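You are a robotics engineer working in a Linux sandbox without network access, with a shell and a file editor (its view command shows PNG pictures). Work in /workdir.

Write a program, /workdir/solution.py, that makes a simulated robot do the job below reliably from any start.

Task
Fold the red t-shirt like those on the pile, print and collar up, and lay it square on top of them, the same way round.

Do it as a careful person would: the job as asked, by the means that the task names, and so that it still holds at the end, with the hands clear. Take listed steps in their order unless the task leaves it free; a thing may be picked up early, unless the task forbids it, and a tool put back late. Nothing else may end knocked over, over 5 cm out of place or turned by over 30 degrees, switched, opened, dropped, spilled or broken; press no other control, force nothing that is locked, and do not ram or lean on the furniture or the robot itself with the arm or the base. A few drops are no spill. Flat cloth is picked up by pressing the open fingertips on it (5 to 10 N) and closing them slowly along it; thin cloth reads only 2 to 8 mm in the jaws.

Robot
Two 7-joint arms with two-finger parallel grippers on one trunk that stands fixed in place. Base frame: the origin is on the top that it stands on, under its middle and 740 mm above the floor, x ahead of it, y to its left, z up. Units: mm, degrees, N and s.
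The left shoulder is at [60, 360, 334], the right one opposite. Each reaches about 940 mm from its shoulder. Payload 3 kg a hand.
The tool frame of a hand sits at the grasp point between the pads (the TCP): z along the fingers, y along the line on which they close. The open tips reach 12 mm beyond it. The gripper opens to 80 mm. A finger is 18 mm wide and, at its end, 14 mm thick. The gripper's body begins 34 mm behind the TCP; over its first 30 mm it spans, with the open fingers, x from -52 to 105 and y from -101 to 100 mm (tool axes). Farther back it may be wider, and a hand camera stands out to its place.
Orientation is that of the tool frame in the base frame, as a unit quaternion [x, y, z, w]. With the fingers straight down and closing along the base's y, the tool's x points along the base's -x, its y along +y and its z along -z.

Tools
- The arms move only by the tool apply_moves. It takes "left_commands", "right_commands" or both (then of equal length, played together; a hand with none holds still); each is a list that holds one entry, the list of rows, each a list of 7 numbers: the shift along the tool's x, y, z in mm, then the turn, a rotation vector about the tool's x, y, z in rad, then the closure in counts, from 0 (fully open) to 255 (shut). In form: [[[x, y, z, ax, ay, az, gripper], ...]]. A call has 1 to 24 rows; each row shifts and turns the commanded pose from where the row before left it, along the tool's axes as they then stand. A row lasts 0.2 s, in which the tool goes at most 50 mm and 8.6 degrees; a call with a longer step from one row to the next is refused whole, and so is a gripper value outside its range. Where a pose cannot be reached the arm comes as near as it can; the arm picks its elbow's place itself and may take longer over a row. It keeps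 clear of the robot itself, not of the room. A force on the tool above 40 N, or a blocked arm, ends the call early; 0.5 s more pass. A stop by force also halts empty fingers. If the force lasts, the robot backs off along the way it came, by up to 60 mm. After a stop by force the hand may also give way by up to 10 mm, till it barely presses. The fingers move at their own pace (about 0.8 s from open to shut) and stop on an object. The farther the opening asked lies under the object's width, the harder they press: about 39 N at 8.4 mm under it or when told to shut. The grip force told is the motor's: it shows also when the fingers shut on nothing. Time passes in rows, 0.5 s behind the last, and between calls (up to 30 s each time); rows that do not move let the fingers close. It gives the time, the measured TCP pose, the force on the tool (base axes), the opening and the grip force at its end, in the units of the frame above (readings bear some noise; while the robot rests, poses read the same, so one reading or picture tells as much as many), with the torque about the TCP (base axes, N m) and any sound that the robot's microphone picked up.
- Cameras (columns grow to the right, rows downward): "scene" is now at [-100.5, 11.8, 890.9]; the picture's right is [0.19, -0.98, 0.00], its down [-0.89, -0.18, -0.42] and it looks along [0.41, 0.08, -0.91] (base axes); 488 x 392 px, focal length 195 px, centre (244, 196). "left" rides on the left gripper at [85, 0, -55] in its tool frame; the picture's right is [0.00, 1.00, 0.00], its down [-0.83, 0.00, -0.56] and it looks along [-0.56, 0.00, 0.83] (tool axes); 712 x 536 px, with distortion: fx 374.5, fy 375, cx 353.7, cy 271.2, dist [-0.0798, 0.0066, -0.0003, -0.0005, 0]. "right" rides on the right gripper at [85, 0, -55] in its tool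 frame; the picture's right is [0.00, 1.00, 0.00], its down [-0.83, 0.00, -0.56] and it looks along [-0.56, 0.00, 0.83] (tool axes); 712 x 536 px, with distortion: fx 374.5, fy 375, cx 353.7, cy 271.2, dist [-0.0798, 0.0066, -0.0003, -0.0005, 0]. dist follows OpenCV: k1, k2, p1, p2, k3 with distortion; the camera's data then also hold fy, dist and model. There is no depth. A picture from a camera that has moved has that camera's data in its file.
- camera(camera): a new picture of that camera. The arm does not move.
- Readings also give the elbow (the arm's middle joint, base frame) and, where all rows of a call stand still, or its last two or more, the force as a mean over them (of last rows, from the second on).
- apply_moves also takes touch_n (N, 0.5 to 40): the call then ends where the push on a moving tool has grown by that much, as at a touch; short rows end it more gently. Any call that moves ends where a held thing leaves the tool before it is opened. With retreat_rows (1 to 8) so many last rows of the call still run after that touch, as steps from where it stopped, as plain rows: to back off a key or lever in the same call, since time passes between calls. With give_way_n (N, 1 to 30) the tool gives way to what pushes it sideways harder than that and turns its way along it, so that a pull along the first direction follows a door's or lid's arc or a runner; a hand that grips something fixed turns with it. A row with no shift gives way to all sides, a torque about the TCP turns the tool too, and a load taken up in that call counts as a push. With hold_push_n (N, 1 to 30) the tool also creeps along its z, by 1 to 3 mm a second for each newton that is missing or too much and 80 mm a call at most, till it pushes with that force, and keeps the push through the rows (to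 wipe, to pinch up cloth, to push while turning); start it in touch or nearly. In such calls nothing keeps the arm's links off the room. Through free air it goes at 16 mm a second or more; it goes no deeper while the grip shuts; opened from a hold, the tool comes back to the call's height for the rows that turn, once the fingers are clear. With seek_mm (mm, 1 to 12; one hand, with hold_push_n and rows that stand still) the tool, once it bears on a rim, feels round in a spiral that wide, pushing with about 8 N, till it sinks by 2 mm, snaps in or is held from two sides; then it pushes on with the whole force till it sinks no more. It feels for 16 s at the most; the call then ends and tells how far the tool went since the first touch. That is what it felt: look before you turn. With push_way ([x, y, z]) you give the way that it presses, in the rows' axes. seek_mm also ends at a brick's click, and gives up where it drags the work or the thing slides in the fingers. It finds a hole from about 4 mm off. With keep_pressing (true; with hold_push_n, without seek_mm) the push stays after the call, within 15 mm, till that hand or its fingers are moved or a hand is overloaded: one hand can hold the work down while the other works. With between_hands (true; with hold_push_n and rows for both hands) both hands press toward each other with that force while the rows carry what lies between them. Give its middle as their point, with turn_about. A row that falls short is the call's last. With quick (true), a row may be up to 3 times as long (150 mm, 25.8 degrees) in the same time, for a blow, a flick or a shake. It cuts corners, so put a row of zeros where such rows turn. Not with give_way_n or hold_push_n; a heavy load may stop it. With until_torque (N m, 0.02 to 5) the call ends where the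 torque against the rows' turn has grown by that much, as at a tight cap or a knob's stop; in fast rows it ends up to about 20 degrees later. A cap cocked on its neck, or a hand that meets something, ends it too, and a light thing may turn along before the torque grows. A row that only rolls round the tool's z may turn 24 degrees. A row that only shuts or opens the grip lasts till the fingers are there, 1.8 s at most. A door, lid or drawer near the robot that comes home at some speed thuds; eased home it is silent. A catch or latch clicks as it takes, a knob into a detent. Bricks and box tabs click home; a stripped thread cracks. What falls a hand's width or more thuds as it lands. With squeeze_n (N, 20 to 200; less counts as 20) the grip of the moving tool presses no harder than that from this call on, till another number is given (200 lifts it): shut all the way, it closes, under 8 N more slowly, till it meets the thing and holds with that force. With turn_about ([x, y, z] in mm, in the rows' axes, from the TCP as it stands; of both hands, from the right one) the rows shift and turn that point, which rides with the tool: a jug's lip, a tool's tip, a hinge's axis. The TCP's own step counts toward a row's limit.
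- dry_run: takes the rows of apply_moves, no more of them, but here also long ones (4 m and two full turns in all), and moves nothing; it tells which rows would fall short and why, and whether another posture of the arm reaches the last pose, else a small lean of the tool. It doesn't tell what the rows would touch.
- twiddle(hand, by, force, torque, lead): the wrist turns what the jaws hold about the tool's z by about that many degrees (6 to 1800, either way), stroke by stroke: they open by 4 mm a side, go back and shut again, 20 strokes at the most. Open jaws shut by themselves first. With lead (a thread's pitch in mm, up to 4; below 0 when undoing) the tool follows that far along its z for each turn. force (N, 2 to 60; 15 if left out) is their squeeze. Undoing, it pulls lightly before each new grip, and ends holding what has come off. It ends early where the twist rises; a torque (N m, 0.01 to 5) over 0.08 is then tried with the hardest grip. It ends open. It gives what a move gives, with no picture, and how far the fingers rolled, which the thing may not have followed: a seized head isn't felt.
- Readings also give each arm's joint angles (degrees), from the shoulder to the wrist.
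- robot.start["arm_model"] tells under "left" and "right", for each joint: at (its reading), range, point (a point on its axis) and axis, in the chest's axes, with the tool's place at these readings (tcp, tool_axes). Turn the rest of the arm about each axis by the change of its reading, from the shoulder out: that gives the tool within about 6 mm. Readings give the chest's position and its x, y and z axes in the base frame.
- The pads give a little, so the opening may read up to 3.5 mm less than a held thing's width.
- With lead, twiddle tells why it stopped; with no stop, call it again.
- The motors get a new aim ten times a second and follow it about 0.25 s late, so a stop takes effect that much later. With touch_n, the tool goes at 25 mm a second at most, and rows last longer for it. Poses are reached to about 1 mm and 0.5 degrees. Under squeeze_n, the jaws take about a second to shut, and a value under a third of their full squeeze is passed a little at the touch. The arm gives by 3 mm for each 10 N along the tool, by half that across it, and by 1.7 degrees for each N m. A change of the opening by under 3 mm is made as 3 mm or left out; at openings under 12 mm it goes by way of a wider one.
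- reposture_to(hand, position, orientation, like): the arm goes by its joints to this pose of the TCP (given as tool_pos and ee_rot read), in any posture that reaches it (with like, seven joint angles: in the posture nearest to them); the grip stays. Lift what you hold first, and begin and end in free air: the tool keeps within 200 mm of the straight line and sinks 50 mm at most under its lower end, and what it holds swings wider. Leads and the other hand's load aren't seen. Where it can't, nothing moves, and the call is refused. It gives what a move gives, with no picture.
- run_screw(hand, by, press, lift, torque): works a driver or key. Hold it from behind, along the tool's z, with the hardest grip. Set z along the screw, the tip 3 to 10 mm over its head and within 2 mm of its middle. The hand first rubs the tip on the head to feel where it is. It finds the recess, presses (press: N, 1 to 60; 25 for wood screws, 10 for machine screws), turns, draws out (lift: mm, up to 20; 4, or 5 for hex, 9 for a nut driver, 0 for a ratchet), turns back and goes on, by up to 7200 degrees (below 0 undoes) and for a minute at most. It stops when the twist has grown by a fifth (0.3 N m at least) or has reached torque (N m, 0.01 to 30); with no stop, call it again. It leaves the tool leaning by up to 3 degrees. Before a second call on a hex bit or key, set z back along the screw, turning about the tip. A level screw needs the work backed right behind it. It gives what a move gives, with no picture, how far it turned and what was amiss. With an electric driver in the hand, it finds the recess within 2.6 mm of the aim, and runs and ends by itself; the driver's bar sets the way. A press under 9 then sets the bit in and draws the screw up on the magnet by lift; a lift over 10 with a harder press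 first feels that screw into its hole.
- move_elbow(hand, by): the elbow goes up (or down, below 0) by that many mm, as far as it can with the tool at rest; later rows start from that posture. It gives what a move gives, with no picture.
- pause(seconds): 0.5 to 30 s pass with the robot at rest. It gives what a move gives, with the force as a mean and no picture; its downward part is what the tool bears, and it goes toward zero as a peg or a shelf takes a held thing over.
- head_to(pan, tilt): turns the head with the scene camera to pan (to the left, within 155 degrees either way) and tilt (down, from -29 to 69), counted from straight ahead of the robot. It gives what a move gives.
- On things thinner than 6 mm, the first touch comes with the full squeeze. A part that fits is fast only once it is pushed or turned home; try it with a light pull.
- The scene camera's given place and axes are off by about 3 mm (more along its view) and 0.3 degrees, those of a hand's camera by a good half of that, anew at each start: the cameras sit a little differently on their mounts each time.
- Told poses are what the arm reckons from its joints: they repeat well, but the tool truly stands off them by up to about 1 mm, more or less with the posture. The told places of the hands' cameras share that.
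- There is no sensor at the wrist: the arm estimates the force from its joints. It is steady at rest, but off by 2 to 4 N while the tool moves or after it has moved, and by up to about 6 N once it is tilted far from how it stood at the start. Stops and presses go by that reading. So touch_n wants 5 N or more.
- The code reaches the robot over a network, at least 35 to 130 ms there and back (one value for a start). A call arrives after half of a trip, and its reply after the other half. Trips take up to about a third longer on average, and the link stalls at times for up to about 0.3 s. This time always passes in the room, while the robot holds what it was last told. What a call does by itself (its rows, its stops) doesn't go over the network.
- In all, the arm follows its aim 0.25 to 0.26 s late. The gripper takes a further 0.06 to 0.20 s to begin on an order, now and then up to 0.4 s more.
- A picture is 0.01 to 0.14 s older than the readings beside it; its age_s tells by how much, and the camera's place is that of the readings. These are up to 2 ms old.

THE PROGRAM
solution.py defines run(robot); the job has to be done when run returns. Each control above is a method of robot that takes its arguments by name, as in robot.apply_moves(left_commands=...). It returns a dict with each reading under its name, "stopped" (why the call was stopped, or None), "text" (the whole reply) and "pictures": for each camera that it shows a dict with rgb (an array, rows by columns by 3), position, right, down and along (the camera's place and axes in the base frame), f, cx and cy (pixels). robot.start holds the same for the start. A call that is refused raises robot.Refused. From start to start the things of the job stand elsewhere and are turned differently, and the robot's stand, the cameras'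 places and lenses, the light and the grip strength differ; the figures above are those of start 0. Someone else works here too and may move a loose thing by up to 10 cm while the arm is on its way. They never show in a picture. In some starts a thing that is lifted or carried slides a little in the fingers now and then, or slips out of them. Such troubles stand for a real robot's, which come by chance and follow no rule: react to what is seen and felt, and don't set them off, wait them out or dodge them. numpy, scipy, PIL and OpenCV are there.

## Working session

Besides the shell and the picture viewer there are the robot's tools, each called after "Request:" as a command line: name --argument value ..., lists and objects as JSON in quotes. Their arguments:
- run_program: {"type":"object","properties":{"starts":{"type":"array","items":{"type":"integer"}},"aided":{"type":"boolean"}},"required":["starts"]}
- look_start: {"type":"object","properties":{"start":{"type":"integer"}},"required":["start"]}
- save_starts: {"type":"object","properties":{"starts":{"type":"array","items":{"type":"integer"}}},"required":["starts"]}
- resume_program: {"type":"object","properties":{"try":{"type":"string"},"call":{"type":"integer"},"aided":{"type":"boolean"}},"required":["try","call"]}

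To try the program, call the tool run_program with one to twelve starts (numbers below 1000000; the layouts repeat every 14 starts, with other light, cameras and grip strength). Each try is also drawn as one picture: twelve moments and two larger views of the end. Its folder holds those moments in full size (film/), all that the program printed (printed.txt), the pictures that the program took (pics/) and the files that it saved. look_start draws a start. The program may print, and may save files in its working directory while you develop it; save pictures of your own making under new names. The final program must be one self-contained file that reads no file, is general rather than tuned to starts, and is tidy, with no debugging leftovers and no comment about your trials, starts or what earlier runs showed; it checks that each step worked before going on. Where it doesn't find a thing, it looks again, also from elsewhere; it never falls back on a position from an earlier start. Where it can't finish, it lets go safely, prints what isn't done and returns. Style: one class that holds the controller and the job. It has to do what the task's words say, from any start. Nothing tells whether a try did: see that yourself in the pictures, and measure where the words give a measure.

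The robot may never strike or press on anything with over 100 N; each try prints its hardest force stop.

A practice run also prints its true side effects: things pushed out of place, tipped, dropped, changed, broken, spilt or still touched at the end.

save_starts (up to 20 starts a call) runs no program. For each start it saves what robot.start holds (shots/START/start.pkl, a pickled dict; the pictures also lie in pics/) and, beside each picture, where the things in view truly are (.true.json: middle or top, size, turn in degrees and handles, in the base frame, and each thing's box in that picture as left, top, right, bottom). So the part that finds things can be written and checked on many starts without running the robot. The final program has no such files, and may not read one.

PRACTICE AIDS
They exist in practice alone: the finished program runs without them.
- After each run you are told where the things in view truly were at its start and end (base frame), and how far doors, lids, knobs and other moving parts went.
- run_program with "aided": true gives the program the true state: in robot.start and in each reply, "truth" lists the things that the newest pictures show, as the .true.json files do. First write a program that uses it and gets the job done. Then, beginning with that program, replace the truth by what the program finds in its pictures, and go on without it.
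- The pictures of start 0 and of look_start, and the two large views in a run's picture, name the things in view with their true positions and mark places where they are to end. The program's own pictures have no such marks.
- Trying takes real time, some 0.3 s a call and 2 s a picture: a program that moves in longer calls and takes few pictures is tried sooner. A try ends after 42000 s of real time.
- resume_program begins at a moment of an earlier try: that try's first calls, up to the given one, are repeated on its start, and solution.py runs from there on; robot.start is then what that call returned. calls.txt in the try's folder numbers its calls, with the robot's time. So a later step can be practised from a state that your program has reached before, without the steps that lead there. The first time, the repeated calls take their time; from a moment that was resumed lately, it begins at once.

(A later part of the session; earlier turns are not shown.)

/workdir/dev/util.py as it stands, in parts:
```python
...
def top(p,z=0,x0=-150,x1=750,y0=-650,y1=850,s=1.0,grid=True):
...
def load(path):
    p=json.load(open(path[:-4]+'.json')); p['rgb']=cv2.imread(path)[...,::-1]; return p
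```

View /tmp/m.png

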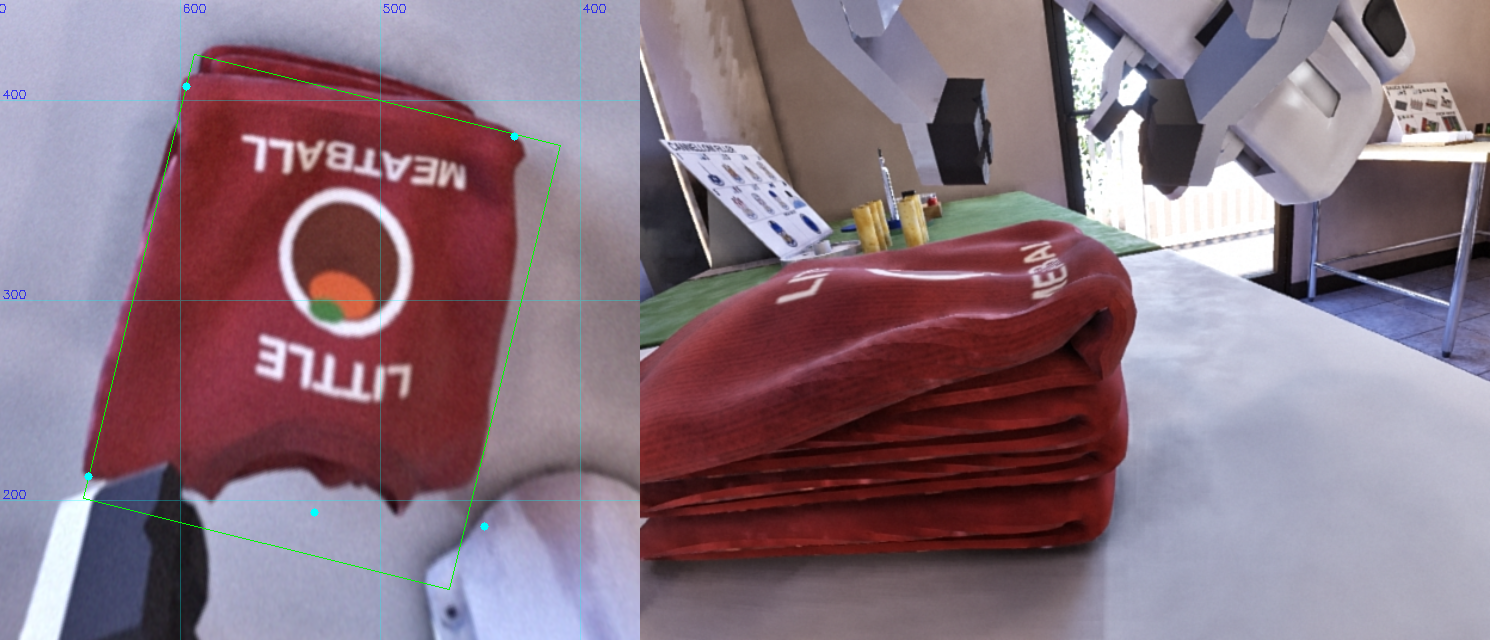

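```bash
cd /workdir && ls && ls dev runs && cat dev/base.py && cat dev/e1.py
```

```text
dev
pics
runs
shots
solution.py
start0
dev:
base.py
e1.py
kin.py
mont.py
util.py

runs:
002_start11
003_start13
004_start0
005_start0
006_start0
007_start0
008_start0
009_start0
010_start0
011_start0
012_start0
import time
import numpy as np, cv2
from scipy.spatial.transform import Rotation as Rot, Slerp
HANDS=("left","right")
def down(yaw, tilt=0.0, roll=0.0):
    return Rot.from_euler('z',yaw,degrees=True)*Rot.from_quat([0,1,0,0])*Rot.from_euler('y',tilt,degrees=True)*Rot.from_euler('x',roll,degrees=True)
def counts(gap): return float(np.clip(255*(1-gap/80.0),0,255))
class Base:
    def __init__(s,robot):
        s.r=robot; s.last=robot.start; s.t0=time.time()
        s.gap={h:(0.0 if s.last[h+'_grip_force']>5 else s.last[h+'_finger_gap']) for h in HANDS}
        s.truth=robot.start.get('truth')
    def pos(s,h): return np.array(s.last[h+'_tool_pos'],float)
    def rot(s,h): return Rot.from_quat(s.last[h+'_ee_rot'])
    def log(s,tag):
        l=s.last
        print(f"[{l['time']:.1f} {time.time()-s.t0:.0f}s] {tag}", *[f"{h[0]}: {l[h+'_tool_pos']} F{l[h+'_ft_force']} gap {l[h+'_finger_gap']} gf {l[h+'_grip_force']} j{np.round(l[h+'_joint angles']).astype(int).tolist()} ex {l[h+'_elbow'][0]:.0f} |" for h in HANDS], l['stopped'] or '')
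    def rows(s,h,path):
        p,R=s.pos(h),s.rot(h); out=[]
        for q,Q,g in path:
            low=(Q.apply([[x,y,-34] for x in(-52,105) for y in(-100,100)])+q)[:,2].min()
            if low<3: print('LOW',h,q,low)
            assert (Q.apply([[-52,0,-34],[105,0,-34],[30,100,-34],[30,-100,-34],[-30,100,-34],[-30,-100,-34]])+q)[:,2].min()>2
            out.append([*map(float,R.inv().apply(q-p)),*map(float,(R.inv()*Q).as_rotvec()),counts(g)]); p,R=q,Q
        return out
    def play(s,paths,tag='',**kw):
        prev={h:(s.pos(h),s.rot(h)) for h in paths}; fine={h:[] for h in paths}
        for i in range(len(next(iter(paths.values())))):
            k=max(int(np.ceil(np.degrees((prev[h][1].inv()*paths[h][i][1]).magnitude())/8.3)) for h in paths) or 1
            for h in paths:
                p,R,g=paths[h][i][:3]; p0,R0=prev[h]; w=(R0.inv()*R).as_rotvec()
                fine[h]+=[(p0+(p-p0)*t,R0*Rot.from_rotvec(w*t),g) for t in np.arange(1,k+1)/k]; prev[h]=(p,R)
        paths=fine
        n=len(next(iter(paths.values())))
        for i in range(0,n,24):
            cmd={h+'_commands':[s.rows(h,p[i:i+24])] for h,p in paths.items()}
            s.last=s.r.apply_moves(**cmd,**kw)
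            for h,p in paths.items(): s.gap[h]=p[i:i+24][-1][2]
            s.log(tag)
            if s.last['stopped']:
                if 'touch_n' not in kw: print(s.last['text']); raise RuntimeError('stopped')
                return False
        return True
    def go(s,goals,step=40,turn=8,n=1,hold=0,tag='go',**kw):
        G={}
        for h,(p,R,g) in goals.items():
            p=s.pos(h) if p is None else np.array(p,float); R=s.rot(h) if R is None else R; g=s.gap[h] if g is None else g
            G[h]=(p,R,g)
            n=max(n,int(np.ceil(np.linalg.norm(p-s.pos(h))/step)),int(np.ceil(np.degrees((s.rot(h).inv()*R).magnitude())/turn)))
        paths={}
        for h,(p,R,g) in G.items():
            p0,R0,g0=s.pos(h),s.rot(h),s.gap[h]; w=(R0.inv()*R).as_rotvec()
            paths[h]=[(p0+(p-p0)*t,R0*Rot.from_rotvec(w*t),g0+(g-g0)*t) for t in list(np.arange(1,n+1)/n)+[1.0]*hold]
        return s.play(paths,tag,**kw)
    def shot(s,*cams):
        for c in cams:
            r=s.r.camera(camera=c)
            if 'truth' in r:
                for t in (r['truth']['things'] if isinstance(r['truth'],dict) else r['truth']):
                    if t['name']=='red t-shirt' and c==cams[-1]: print('   truth',{k:t[k] for k in t if k not in('name','box')})
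        return r['pictures'][c]
    def things(s):
        t=s.truth
        return t['things'] if isinstance(t,dict) and 'things' in t else t

    def frame(s):
        sh=[t for t in s.things() if t['name']=='red t-shirt'][0]
        c=np.array(sh['own_corners'])[:,:2]; hem=(c[0]+c[1])/2; neck=np.array(sh['neck'][:2])
        u=(hem-neck)/np.linalg.norm(hem-neck); v=np.array([-u[1],u[0]]); yaw=np.degrees(np.arctan2(u[1],u[0]))
        return (lambda a,c,z: np.array([*(hem-u*a+v*c),z])),yaw
def frame_of(hem,yaw):
    hem=np.array(hem,float); u=np.array([np.cos(np.radians(yaw)),np.sin(np.radians(yaw))]); v=np.array([-u[1],u[0]])
    return lambda a,c,z: np.array([*(hem-u*a+v*c),z])
SIDE={'left':1,'right':-1}
SH={h:np.array([60,360.0*SIDE[h],334]) for h in HANDS}
def span(h,p,R):
    t=R.apply([0,0,1]); w=SH[h]-(p-207*t); ax=w@t
    return np.hypot(ax,np.linalg.norm(w-ax*t)-88)
def cross(h,yaw,roll,tilt=14):
    return Rot.from_euler('z',yaw,degrees=True)*Rot.from_euler('y',roll,degrees=True)*down(-90*SIDE[h],-tilt)
def lean(h,p,yaw,roll,lim=700):
    for s in np.linspace(0,1,51):
        tl,rl=14+21*min(1,2*s),roll-s*(roll+30)
        R=cross(h,yaw,rl,tl)
        if span(h,p,R)<=lim: break
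    return R,tl,rl
def qpath(m0,yaw0,C,yaw,H=62,half=52):
    u=np.array([np.cos(np.radians(yaw)),np.sin(np.radians(yaw)),0]); v=np.array([-u[1],u[0],0]); C=np.array([*C[:2],0.]); Z=np.array([0,0,1.])
    W=[(m0,yaw0,0),(np.array([400,30,H+240]),(yaw0+yaw)/2,35),(np.array([max(340,(C-95*u)[0]),C[1]-130,H+240]),yaw,55),(C-95*u+Z*(H+230),yaw,60),(C-95*u+Z*(H+205),yaw,60),(C+80*u+Z*(H+38),yaw,45),(C+102*u+Z*(H+30),yaw,45)]
    segs=[]
    for (a,ya,ra),(b,yb,rb) in zip(W,W[1:]):
        n=int(np.ceil(max(np.linalg.norm(b-a)/(25 if len(segs)<3 else 14),abs(rb-ra)/5,abs(yb-ya)/4))); seg={h:[] for h in HANDS}
        for t in np.arange(1,n+1)/n:
            m,y,r=a+(b-a)*t,ya+(yb-ya)*t,ra+(rb-ra)*t
            for h in HANDS:
                p=m+SIDE[h]*half*np.array([-np.sin(np.radians(y)),np.cos(np.radians(y)),0]); R,tl,rl=lean(h,p,y,r); seg[h].append((p,R,0,tl,rl))
        segs.append(seg)
    return segs
def run(robot):
    b=Base(robot); b.gap={h:0 for h in HANDS}
    segs=qpath((b.pos('left')+b.pos('right'))/2,7.2,[288,533],-14)
    for i,s in enumerate(segs):
        b.play(s,str(i)); print('   want',[s[h][-1][0].round() for h in HANDS])
        if i in (1,3,5): b.shot('scene','right','left')
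    b.go({h:(None,None,35) for h in HANDS})
    u=np.array([.97,-.242,0]); v=np.array([.242,.97,0])
    b.go({'left':(b.pos('left')+40*u+[0,0,40],None,None),'right':(b.pos('right')-50*v+[0,0,50],None,None)},step=25)
    b.shot('right','left')
    b.go({'left':([440,560,200],down(-120),80),'right':([400,150,200],down(90),80)},step=48)
    b.go({'left':([420,520,300],down(-160,10),80),'right':([400,50,200],down(90),80)},step=48)
    b.shot('scene','right','left')
```

```bash
cd /workdir && cat dev/util.py dev/mont.py dev/kin.py && cat shots/0/pics/*scene*.true.json | head -150
```

```text
import numpy as np, cv2, pickle, json
def project(p, P):
    d=np.asarray(P,float)-np.asarray(p['position'])
    z=d@np.asarray(p['along']); x=d@np.asarray(p['right'])/z; y=d@np.asarray(p['down'])/z
    if p.get('dist') is not None:
        k1,k2,p1,p2,k3=p['dist']; r=x*x+y*y; k=1+k1*r+k2*r*r+k3*r**3
        x,y=x*k+2*p1*x*y+p2*(r+2*x*x), y*k+p1*(r+2*y*y)+2*p2*x*y
    u=p['cx']+p['f']*x; v=p['cy']+p.get('fy',p['f'])*y
    u=np.where(z>1,u,-1e4)
    return np.stack([u,v],-1)
def top(p,z=0,x0=-150,x1=750,y0=-650,y1=850,s=1.0,grid=True):
    xs=np.arange(x1,x0,-s); ys=np.arange(y1,y0,-s)
    X,Y=np.meshgrid(xs,ys,indexing='ij')
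    uv=project(p,np.stack([X,Y,X*0+z],-1)).astype(np.float32)
    im=cv2.remap(np.ascontiguousarray(p['rgb'][...,::-1]),uv[...,0],uv[...,1],cv2.INTER_CUBIC)
    if grid:
        o=im.copy()
        for x in range(-100,800,100):
            r=int((x1-x)/s); cv2.line(o,(0,r),(im.shape[1],r),(255,255,0),1); cv2.putText(im,str(x),(2,r-2),0,.4,(255,0,0),1)
        for y in range(-600,900,100):
            c=int((y1-y)/s); cv2.line(o,(c,0),(c,im.shape[0]),(255,255,0),1); cv2.putText(im,str(y),(c+2,12),0,.4,(255,0,0),1)
        im=cv2.addWeighted(im,.7,o,.3,0)
    return im
def load(path):
    p=json.load(open(path[:-4]+'.json')); p['rgb']=cv2.imread(path)[...,::-1]; return p
import sys, cv2, numpy as np, glob, os
def mont(files,cols=3,w=640,out='/tmp/m.png'):
    ims=[]
    for f in files:
        m=cv2.imread(f) if isinstance(f,str) else f
        if isinstance(f,str) and 'scene' in f and m.shape[1]<500: m=m[80:290,90:370]
        m=cv2.resize(m,(w,w*3//4),interpolation=cv2.INTER_CUBIC)
        if isinstance(f,str): cv2.putText(m,os.path.basename(f),(5,20),0,.6,(0,255,255),2)
        ims.append(m)
    while len(ims)%cols: ims.append(ims[0]*0)
    cv2.imwrite(out,np.vstack([np.hstack(ims[i:i+cols]) for i in range(0,len(ims),cols)]))
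if __name__=='__main__':
    d=sorted(glob.glob('runs/%s*'%sys.argv[1]))[-1]
    fs=sorted(glob.glob(d+'/pics/*.png'))
    lo=int(sys.argv[2]) if len(sys.argv)>2 else 1; hi=int(sys.argv[3]) if len(sys.argv)>3 else 9999
    fs=[f for f in fs if lo<=int(os.path.basename(f).split('_')[0])<=hi]
    if len(sys.argv)>4: fs=[f for f in fs if any(k in f for k in sys.argv[4].split(','))]
    cols=2 if len(fs)<=4 else 3 if len(fs)<=9 else 4
    mont(fs,cols,{2:640,3:520,4:400}[cols])
import numpy as np, pickle
from scipy.spatial.transform import Rotation as Rot
from scipy.optimize import least_squares
M=pickle.load(open('/workdir/shots/0/start.pkl','rb'))['arm_model']
def fk(h,q):
    m=M[h]; R=np.eye(3); t=np.zeros(3); pts=[]
    for a,p,q0,qi in zip(m['axis'],m['point'],m['at'],q):
        p=np.array(p); pts.append(R@p+t+[0,0,334])
        Ri=Rot.from_rotvec(np.array(a)*np.radians(qi-q0)).as_matrix()
        t=t+R@(p-Ri@p); R=R@Ri
    return R@np.array(m['tcp'])+t+[0,0,334], R@np.array(m['tool_axes']).T, np.array(pts)
def ik(h,p,R,q0=None,j3=0):
    m=M[h]
    if q0 is None:
        sg=1 if h=='left' else -1
        az=np.degrees(np.arctan2(p[1]-360*sg,p[0]-60)); y=R.apply([0,1,0]); yaw=np.degrees(np.arctan2(-y[0],y[1]))
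        j1=-sg*az; j7=(sg*yaw+j1+225)%360-225
        q0=[j1,10,0,130,0,40,j7]
    def f(q):
        t,Q,_=fk(h,q); return np.r_[t-p,300*(Rot.from_matrix(Q)*R.inv()).as_rotvec(),0.3*(q[2]-j3)]
    r=least_squares(f,q0); return r.x, fk(h,r.x)[2]
{"time_s": 0.0, "things": [{"name": "red t-shirt", "centre": [326.0, 57.0, 2.0], "corners": [[576.0, -80.0, 2.0], [536.0, 250.0, 2.0], [182.0, 294.0, 3.0], [242.0, -207.0, 3.0]], "top_z": 9.0, "own_corners": [[576.0, -80.0, 2.0], [536.0, 250.0, 2.0], [182.0, 294.0, 3.0], [242.0, -207.0, 3.0]], "lies_open": 1.0, "neck": [125.0, 33.0, 2.0], "box": [196, 154, 304, 237]}, {"name": "folded red t-shirt", "centre": [288.0, 529.0, 52.0], "size": [189.0, 229.0, 21.0], "yaw": 76.0, "tilt": 0, "foot_top_z": [42.0, 62.0], "box": [133, 157, 181, 186]}, {"name": "folded red t-shirt", "centre": [288.0, 542.0, 31.0], "size": [189.0, 229.0, 21.0], "yaw": 77.0, "tilt": 0, "foot_top_z": [18.0, 43.0]}, {"name": "folded red t-shirt", "centre": [281.0, 536.0, 10.0], "size": [189.0, 229.0, 21.0], "yaw": 74.0, "tilt": 0, "foot_top_z": [-2.0, 22.0], "box": [171, 172, 183, 187]}]}
```

```bash
cd /workdir && ls runs/012_start0 runs/012_start0/pics && cat > /tmp/a.py <<'E'
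import sys; sys.path.insert(0,'dev')
from util import *
ims=[]
for i in range(14):
    s=pickle.load(open(f'shots/{i}/start.pkl','rb'))
    im=top(s['pictures']['scene'],0,-50,650,-450,750,3.0); cv2.putText(im,str(i),(5,40),0,.7,(0,255,255),2); ims.append(im)
    print(i,s['left_tool_pos'],s['right_tool_pos'],np.round(s['left_ee_rot'],2),np.round(s['right_ee_rot'],2),s['head pan, tilt'], s['pictures']['scene']['f'],s['pictures']['left']['f'],s['pictures']['left']['rgb'].shape)
ims+= [ims[0]*0]*2
cv2.imwrite('/tmp/m.png',np.vstack([np.hstack(ims[i:i+4]) for i in range(0,16,4)]))
print(s.keys())
E
python3 /tmp/a.py
```

```text
runs/012_start0:
calls.txt
film
film.png
pics
printed.txt
solution.py

runs/012_start0/pics:
096_scene.json
096_scene.png
100_scene.json
100_scene.png
101_right.json
101_right.png
102_left.json
102_left.png
105_scene.json
105_scene.png
106_right.json
106_right.png
107_left.json
107_left.png
111_scene.json
111_scene.png
112_right.json
112_right.png
113_left.json
113_left.png
116_right.json
116_right.png
117_left.json
117_left.png
121_scene.json
121_scene.png
122_right.json
122_right.png
123_left.json
123_left.png
0 [480.1, 476.9, 341.5] [608.2, -9.3, 293.6] [ 0.  1. -0. -0.] [0. 1. 0. 0.] [11.2, 65.0] 194.6 374.5 (536, 712, 3)
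1 [526.2, 206.0, 259.0] [503.5, -179.3, 329.9] [0. 1. 0. 0.] [0. 1. 0. 0.] [0.2, 65.1] 220.9 374.5 (536, 712, 3)
2 [529.4, 202.3, 280.9] [536.0, -259.6, 283.5] [0. 1. 0. 0.] [0. 1. 0. 0.] [-15.4, 67.5] 218.7 374.5 (536, 712, 3)
3 [587.4, 204.7, 303.6] [626.1, -181.4, 259.0] [0. 1. 0. 0.] [0. 1. 0. 0.] [4.7, 66.0] 190.2 374.5 (536, 712, 3)
4 [493.9, 277.4, 304.2] [676.4, -147.6, 276.5] [0. 1. 0. 0.] [0. 1. 0. 0.] [4.3, 64.0] 224.7 374.5 (536, 712, 3)
5 [513.9, 322.8, 253.0] [547.5, -63.6, 252.9] [0. 1. 0. 0.] [0. 1. 0. 0.] [6.7, 67.1] 196.2 374.5 (536, 712, 3)
6 [638.7, 235.7, 268.7] [577.1, -182.5, 316.3] [0. 1. 0. 0.] [0. 1. 0. 0.] [9.4, 65.9] 186.7 374.5 (536, 712, 3)
7 [634.7, 221.1, 239.1] [635.3, -247.5, 325.7] [-0.  1.  0.  0.] [0. 1. 0. 0.] [-7.7, 64.2] 206.1 374.5 (536, 712, 3)
8 [479.2, 204.4, 299.3] [605.8, -187.1, 304.3] [0. 1. 0. 0.] [0. 1. 0. 0.] [8.1, 67.2] 201.9 374.5 (536, 712, 3)
9 [612.7, 235.2, 241.3] [650.9, -193.4, 301.5] [0. 1. 0. 0.] [-0.  1.  0.  0.] [-7.9, 66.9] 230.0 374.5 (536, 712, 3)
10 [610.4, 334.6, 254.8] [546.9, -273.1, 309.6] [0. 1. 0. 0.] [0. 1. 0. 0.] [1.8, 66.2] 186.4 374.5 (536, 712, 3)
11 [632.5, 4.3, 284.0] [421.8, -389.9, 342.1] [0. 1. 0. 0.] [0. 1. 0. 0.] [-3.2, 65.0] 242.7 374.5 (536, 712, 3)
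12 [491.4, 239.6, 253.2] [573.3, -171.4, 290.2] [0. 1. 0. 0.] [0. 1. 0. 0.] [0.6, 65.1] 230.4 374.5 (536, 712, 3)
13 [518.5, 413.4, 250.2] [534.8, -70.7, 300.7] [0. 1. 0. 0.] [0. 1. 0. 0.] [8.6, 67.0] 218.2 374.5 (536, 712, 3)
dict_keys(['stopped', 'text', 'time', 'left_tool_pos', 'left_ee_rot', 'left_ft_force', 'left_ft_torque', 'left_finger_gap', 'left_grip_force', 'left_joint angles', 'left_elbow', 'right_tool_pos', 'right_ee_rot', 'right_ft_force', 'right_ft_torque', 'right_finger_gap', 'right_grip_force', 'right_joint angles', 'right_elbow', 'chest position', 'chest axes', 'head pan, tilt', 'pictures', 'arm_model'])
```

View /tmp/m.png

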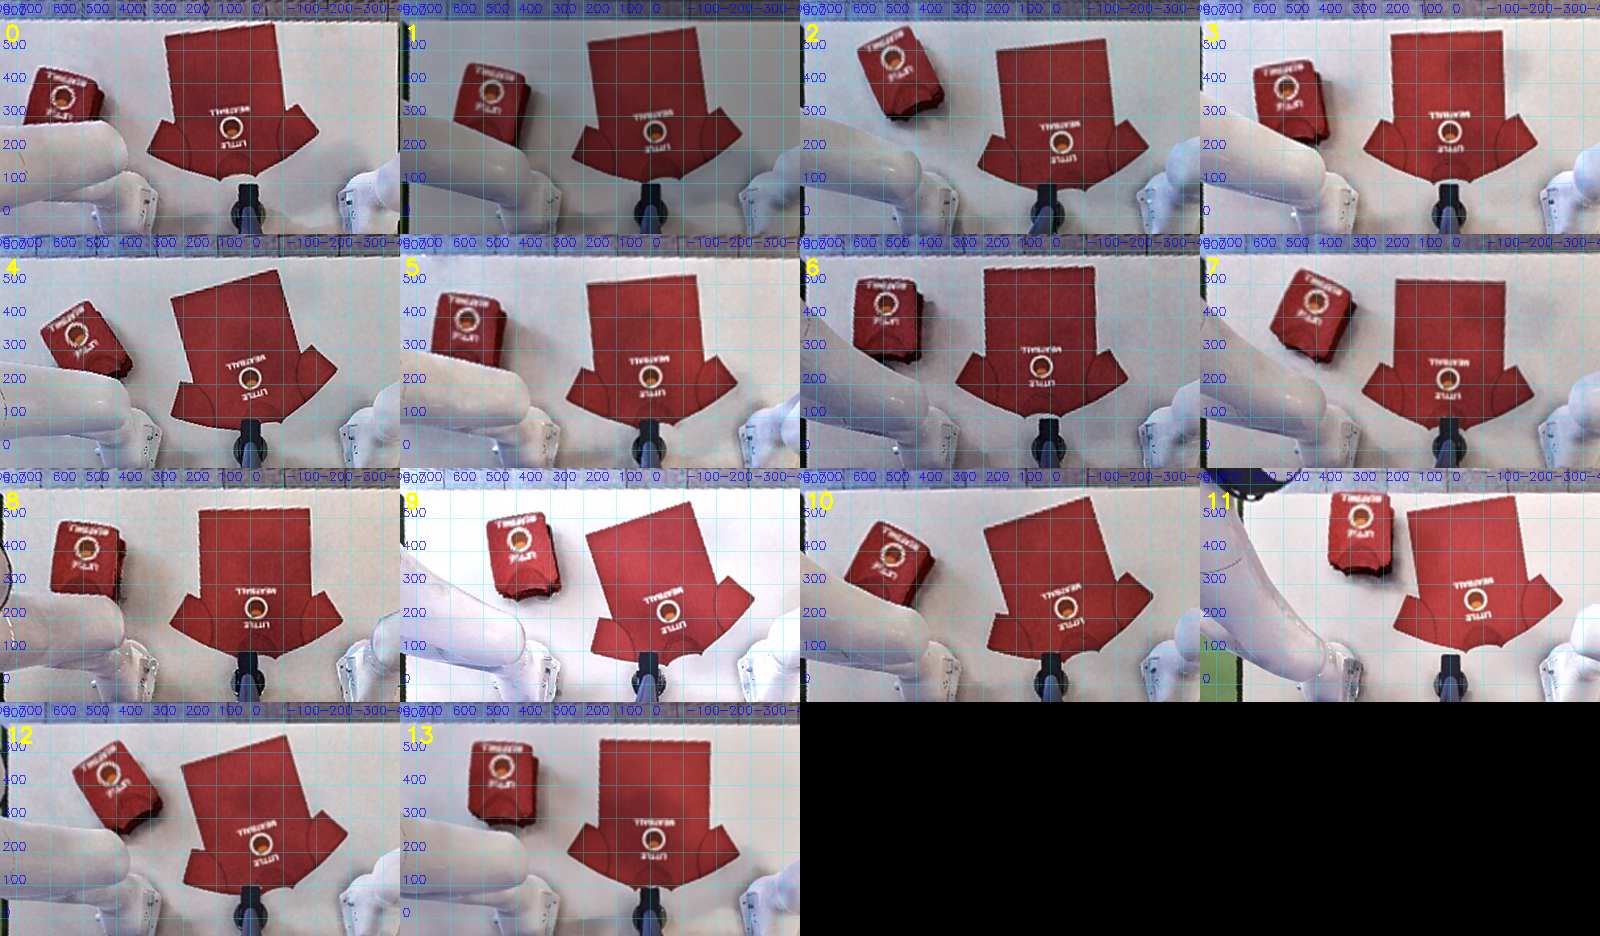

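View /workdir/runs/012_start0/film.png

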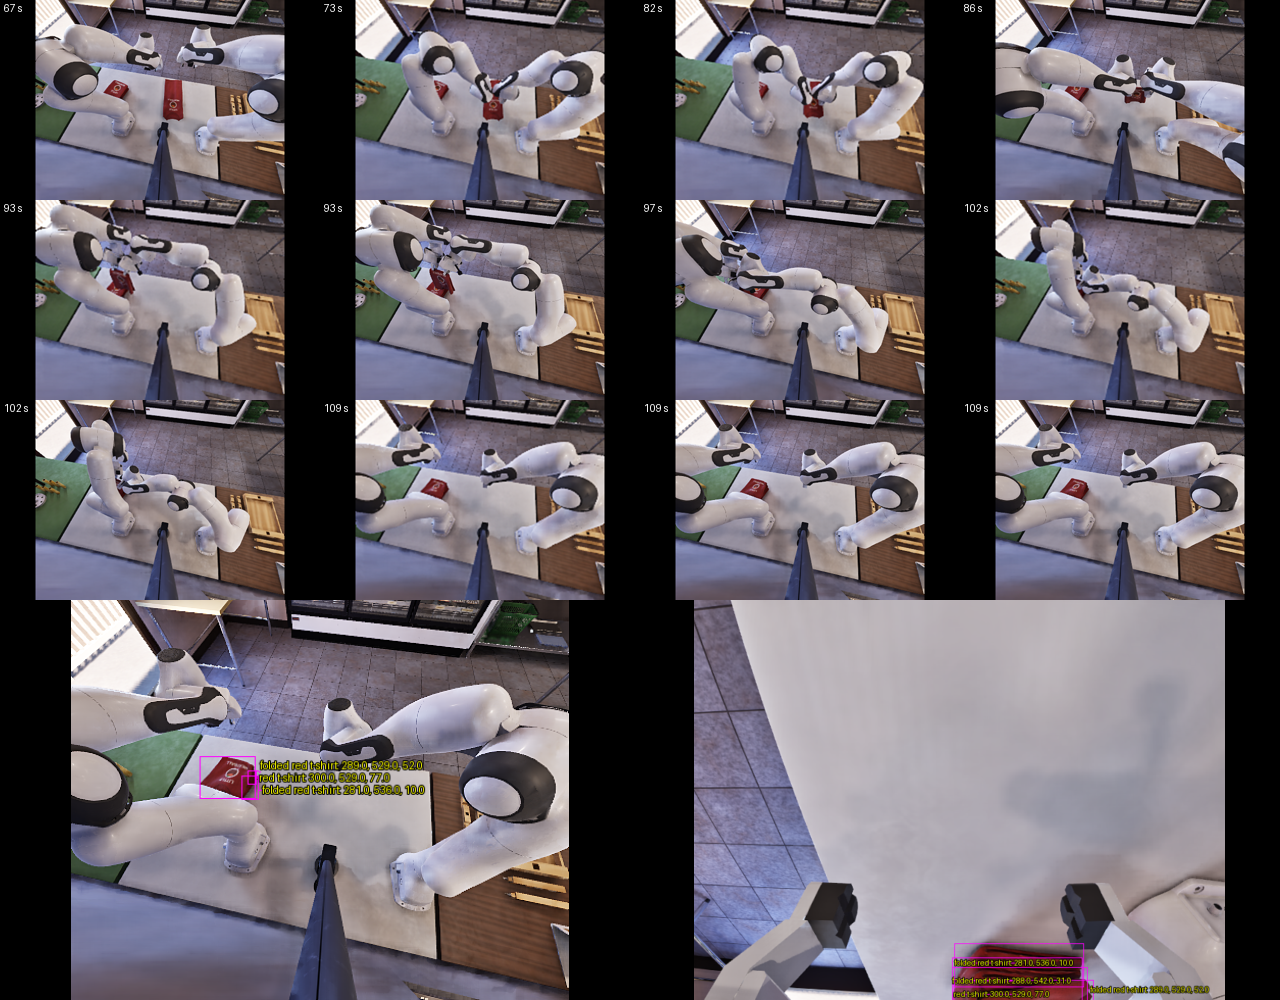

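```bash
cd /workdir && for r in 004 005 006 009; do echo "=== $r"; sed -n '/^def run/,$p' runs/${r}_start0/solution.py; done; python3 dev/mont.py 012 100
```

```text
=== 004
def run(robot):
    b=Base(robot)
    P,yaw=b.frame()
    b.go({'left':([480,300,200],down(-150),None),'right':([560,-150,200],down(170),None)})
    b.go({'left':([250,20,150],down(yaw-180),None),'right':([560,-100,200],down(yaw+180),None)})
    b.go({'left':(P(405,-92,80),None,40),'right':(P(25,-92,80),None,40)})
    b.shot('scene')
    b.go({'left':(P(405,-92,25),None,40),'right':(P(25,-92,25),None,40)},step=20)
    for h in HANDS:
        b.go({h:(b.pos(h)-[0,0,18],None,None)},step=2,touch_n=5,tag='touch')
        b.go({h:(None,None,None)},n=4,hold_push_n=7,tag='press')
        b.shot(h)
        b.go({h:(None,None,0)},n=10,hold=3,hold_push_n=7,tag='close')
        b.shot(h)
    print(b.last['text'])
    b.go({h:(b.pos(h)+[0,0,60],None,None) for h in HANDS},step=15)
    b.shot('scene','left','right')
    b.go({'left':(P(405,20,190),None,None),'right':(P(25,20,190),None,None)},step=15)
    b.shot('scene','left','right')
=== 005
def run(robot):
    b=Base(robot)
    yaw=6.9; P=frame_of((556,85),yaw)
    def both(c,z,roll=0,g=None,**k): b.go({'left':(P(405,c,z),down(yaw-180,0,roll),g),'right':(P(25,c,z),down(yaw+180,0,roll),g)},**k)
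    both(-30,165,step=20)
    b.shot('right')
    both(-110,85,10,step=20)
    b.shot('right')
    both(-178,26,20,step=20)
    b.shot('right','left')
    b.go({h:(None,None,30) for h in HANDS})
    b.shot('right','left')
    both(-200,100,0,step=30)
    b.shot('right','left')
    b.go({'left':([400,200,250],down(-180),80),'right':([500,-100,300],down(180),80)},step=48)
    b.shot('scene','right')
=== 006
def run(robot):
    b=Base(robot)
    yaw=6.9; P=frame_of((564,-15),yaw)
    def both(c,z,roll=0,g=None,**k): b.go({'left':(P(405,c,z),down(yaw-180,0,roll),g),'right':(P(25,c,z),down(yaw+180,0,roll),g)},**k)
    b.go({'left':([230,20,120],down(yaw-180),40),'right':([550,30,120],down(yaw+180),40)},step=48)
    both(94,50)
    both(94,19,step=16)
    both(94,19,n=4,hold_push_n=7,tag='press')
    b.go({h:(b.pos(h)+P(0,-18,0)-P(0,0,0),None,0) for h in HANDS},n=5,hold=2,hold_push_n=7,tag='close')
    b.shot('right','left')
    both(20,90,step=20)
    b.shot('right')
    both(-65,178,step=20)
    b.shot('right','scene')
    both(10,100,step=20)
    b.shot('right')
    both(84,26,-8,step=20)
    b.shot('right')
    b.go({h:(None,None,30) for h in HANDS})
    both(90,70,0,step=30)
    b.shot('right','left')
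    b.go({'left':([300,50,150],down(-180),80),'right':([550,-50,200],down(180),80)},step=48)
    b.go({'left':([450,200,250],down(-180),80),'right':([500,-100,300],down(180),80)},step=48)
    b.shot('scene','right')
=== 009
def run(robot):
    b=Base(robot)
    yaw=7.2; P=frame_of((562,-10),yaw)
    def R(h,roll):
        s=1 if h=='left' else -1
        return Rot.from_euler('z',yaw,degrees=True)*Rot.from_euler('y',roll,degrees=True)*down(-90*s,-14)
    C=52
    def both(a,z,roll=0,g=None,c=C,**k): b.go({'left':(P(a,c,z),R('left',roll),g),'right':(P(a,-c,z),R('right',roll),g)},**k)
    both(200,150,g=50,c=140,step=48)
    for c in (60,52,45,40):
        r=robot.dry_run(**{h+'_commands':[b.rows(h,[(P(210,s*c,20),R(h,0),50)])] for h,s in zip(HANDS,(1,-1))})
        print(c,{k:v for k,v in r.items() if k!='truth'})
    both(210,60)
    both(210,20,step=16)
    both(210,20,n=3,hold_push_n=8,tag='press')
    b.go({h:(None,None,0) for h in HANDS},n=3,hold_push_n=8,tag='close')
    b.shot('right','left')
    both(210,100,step=20)
    b.shot('right','left')
    both(245,245,step=20)
    b.shot('right','left','scene')
    def arc(t0,t1,n):
        b.play({h:[(P(245-232*np.sin(t),s*C,32+205*np.cos(t)),R(h,min(25,np.degrees(t))),0) for t in np.radians(np.linspace(t0,t1,n+1)[1:])] for h,s in zip(HANDS,(1,-1))})
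    arc(0,45,8)
    b.shot('right')
    arc(45,90,8)
    b.shot('right')
    b.go({h:(None,None,40) for h in HANDS})
    both(10,90,15,c=80,step=30)
    b.shot('right','left')
    b.go({'left':([500,200,250],down(-90),80),'right':([520,-30,250],down(180),80)},step=48)
    b.shot('scene','right')
```

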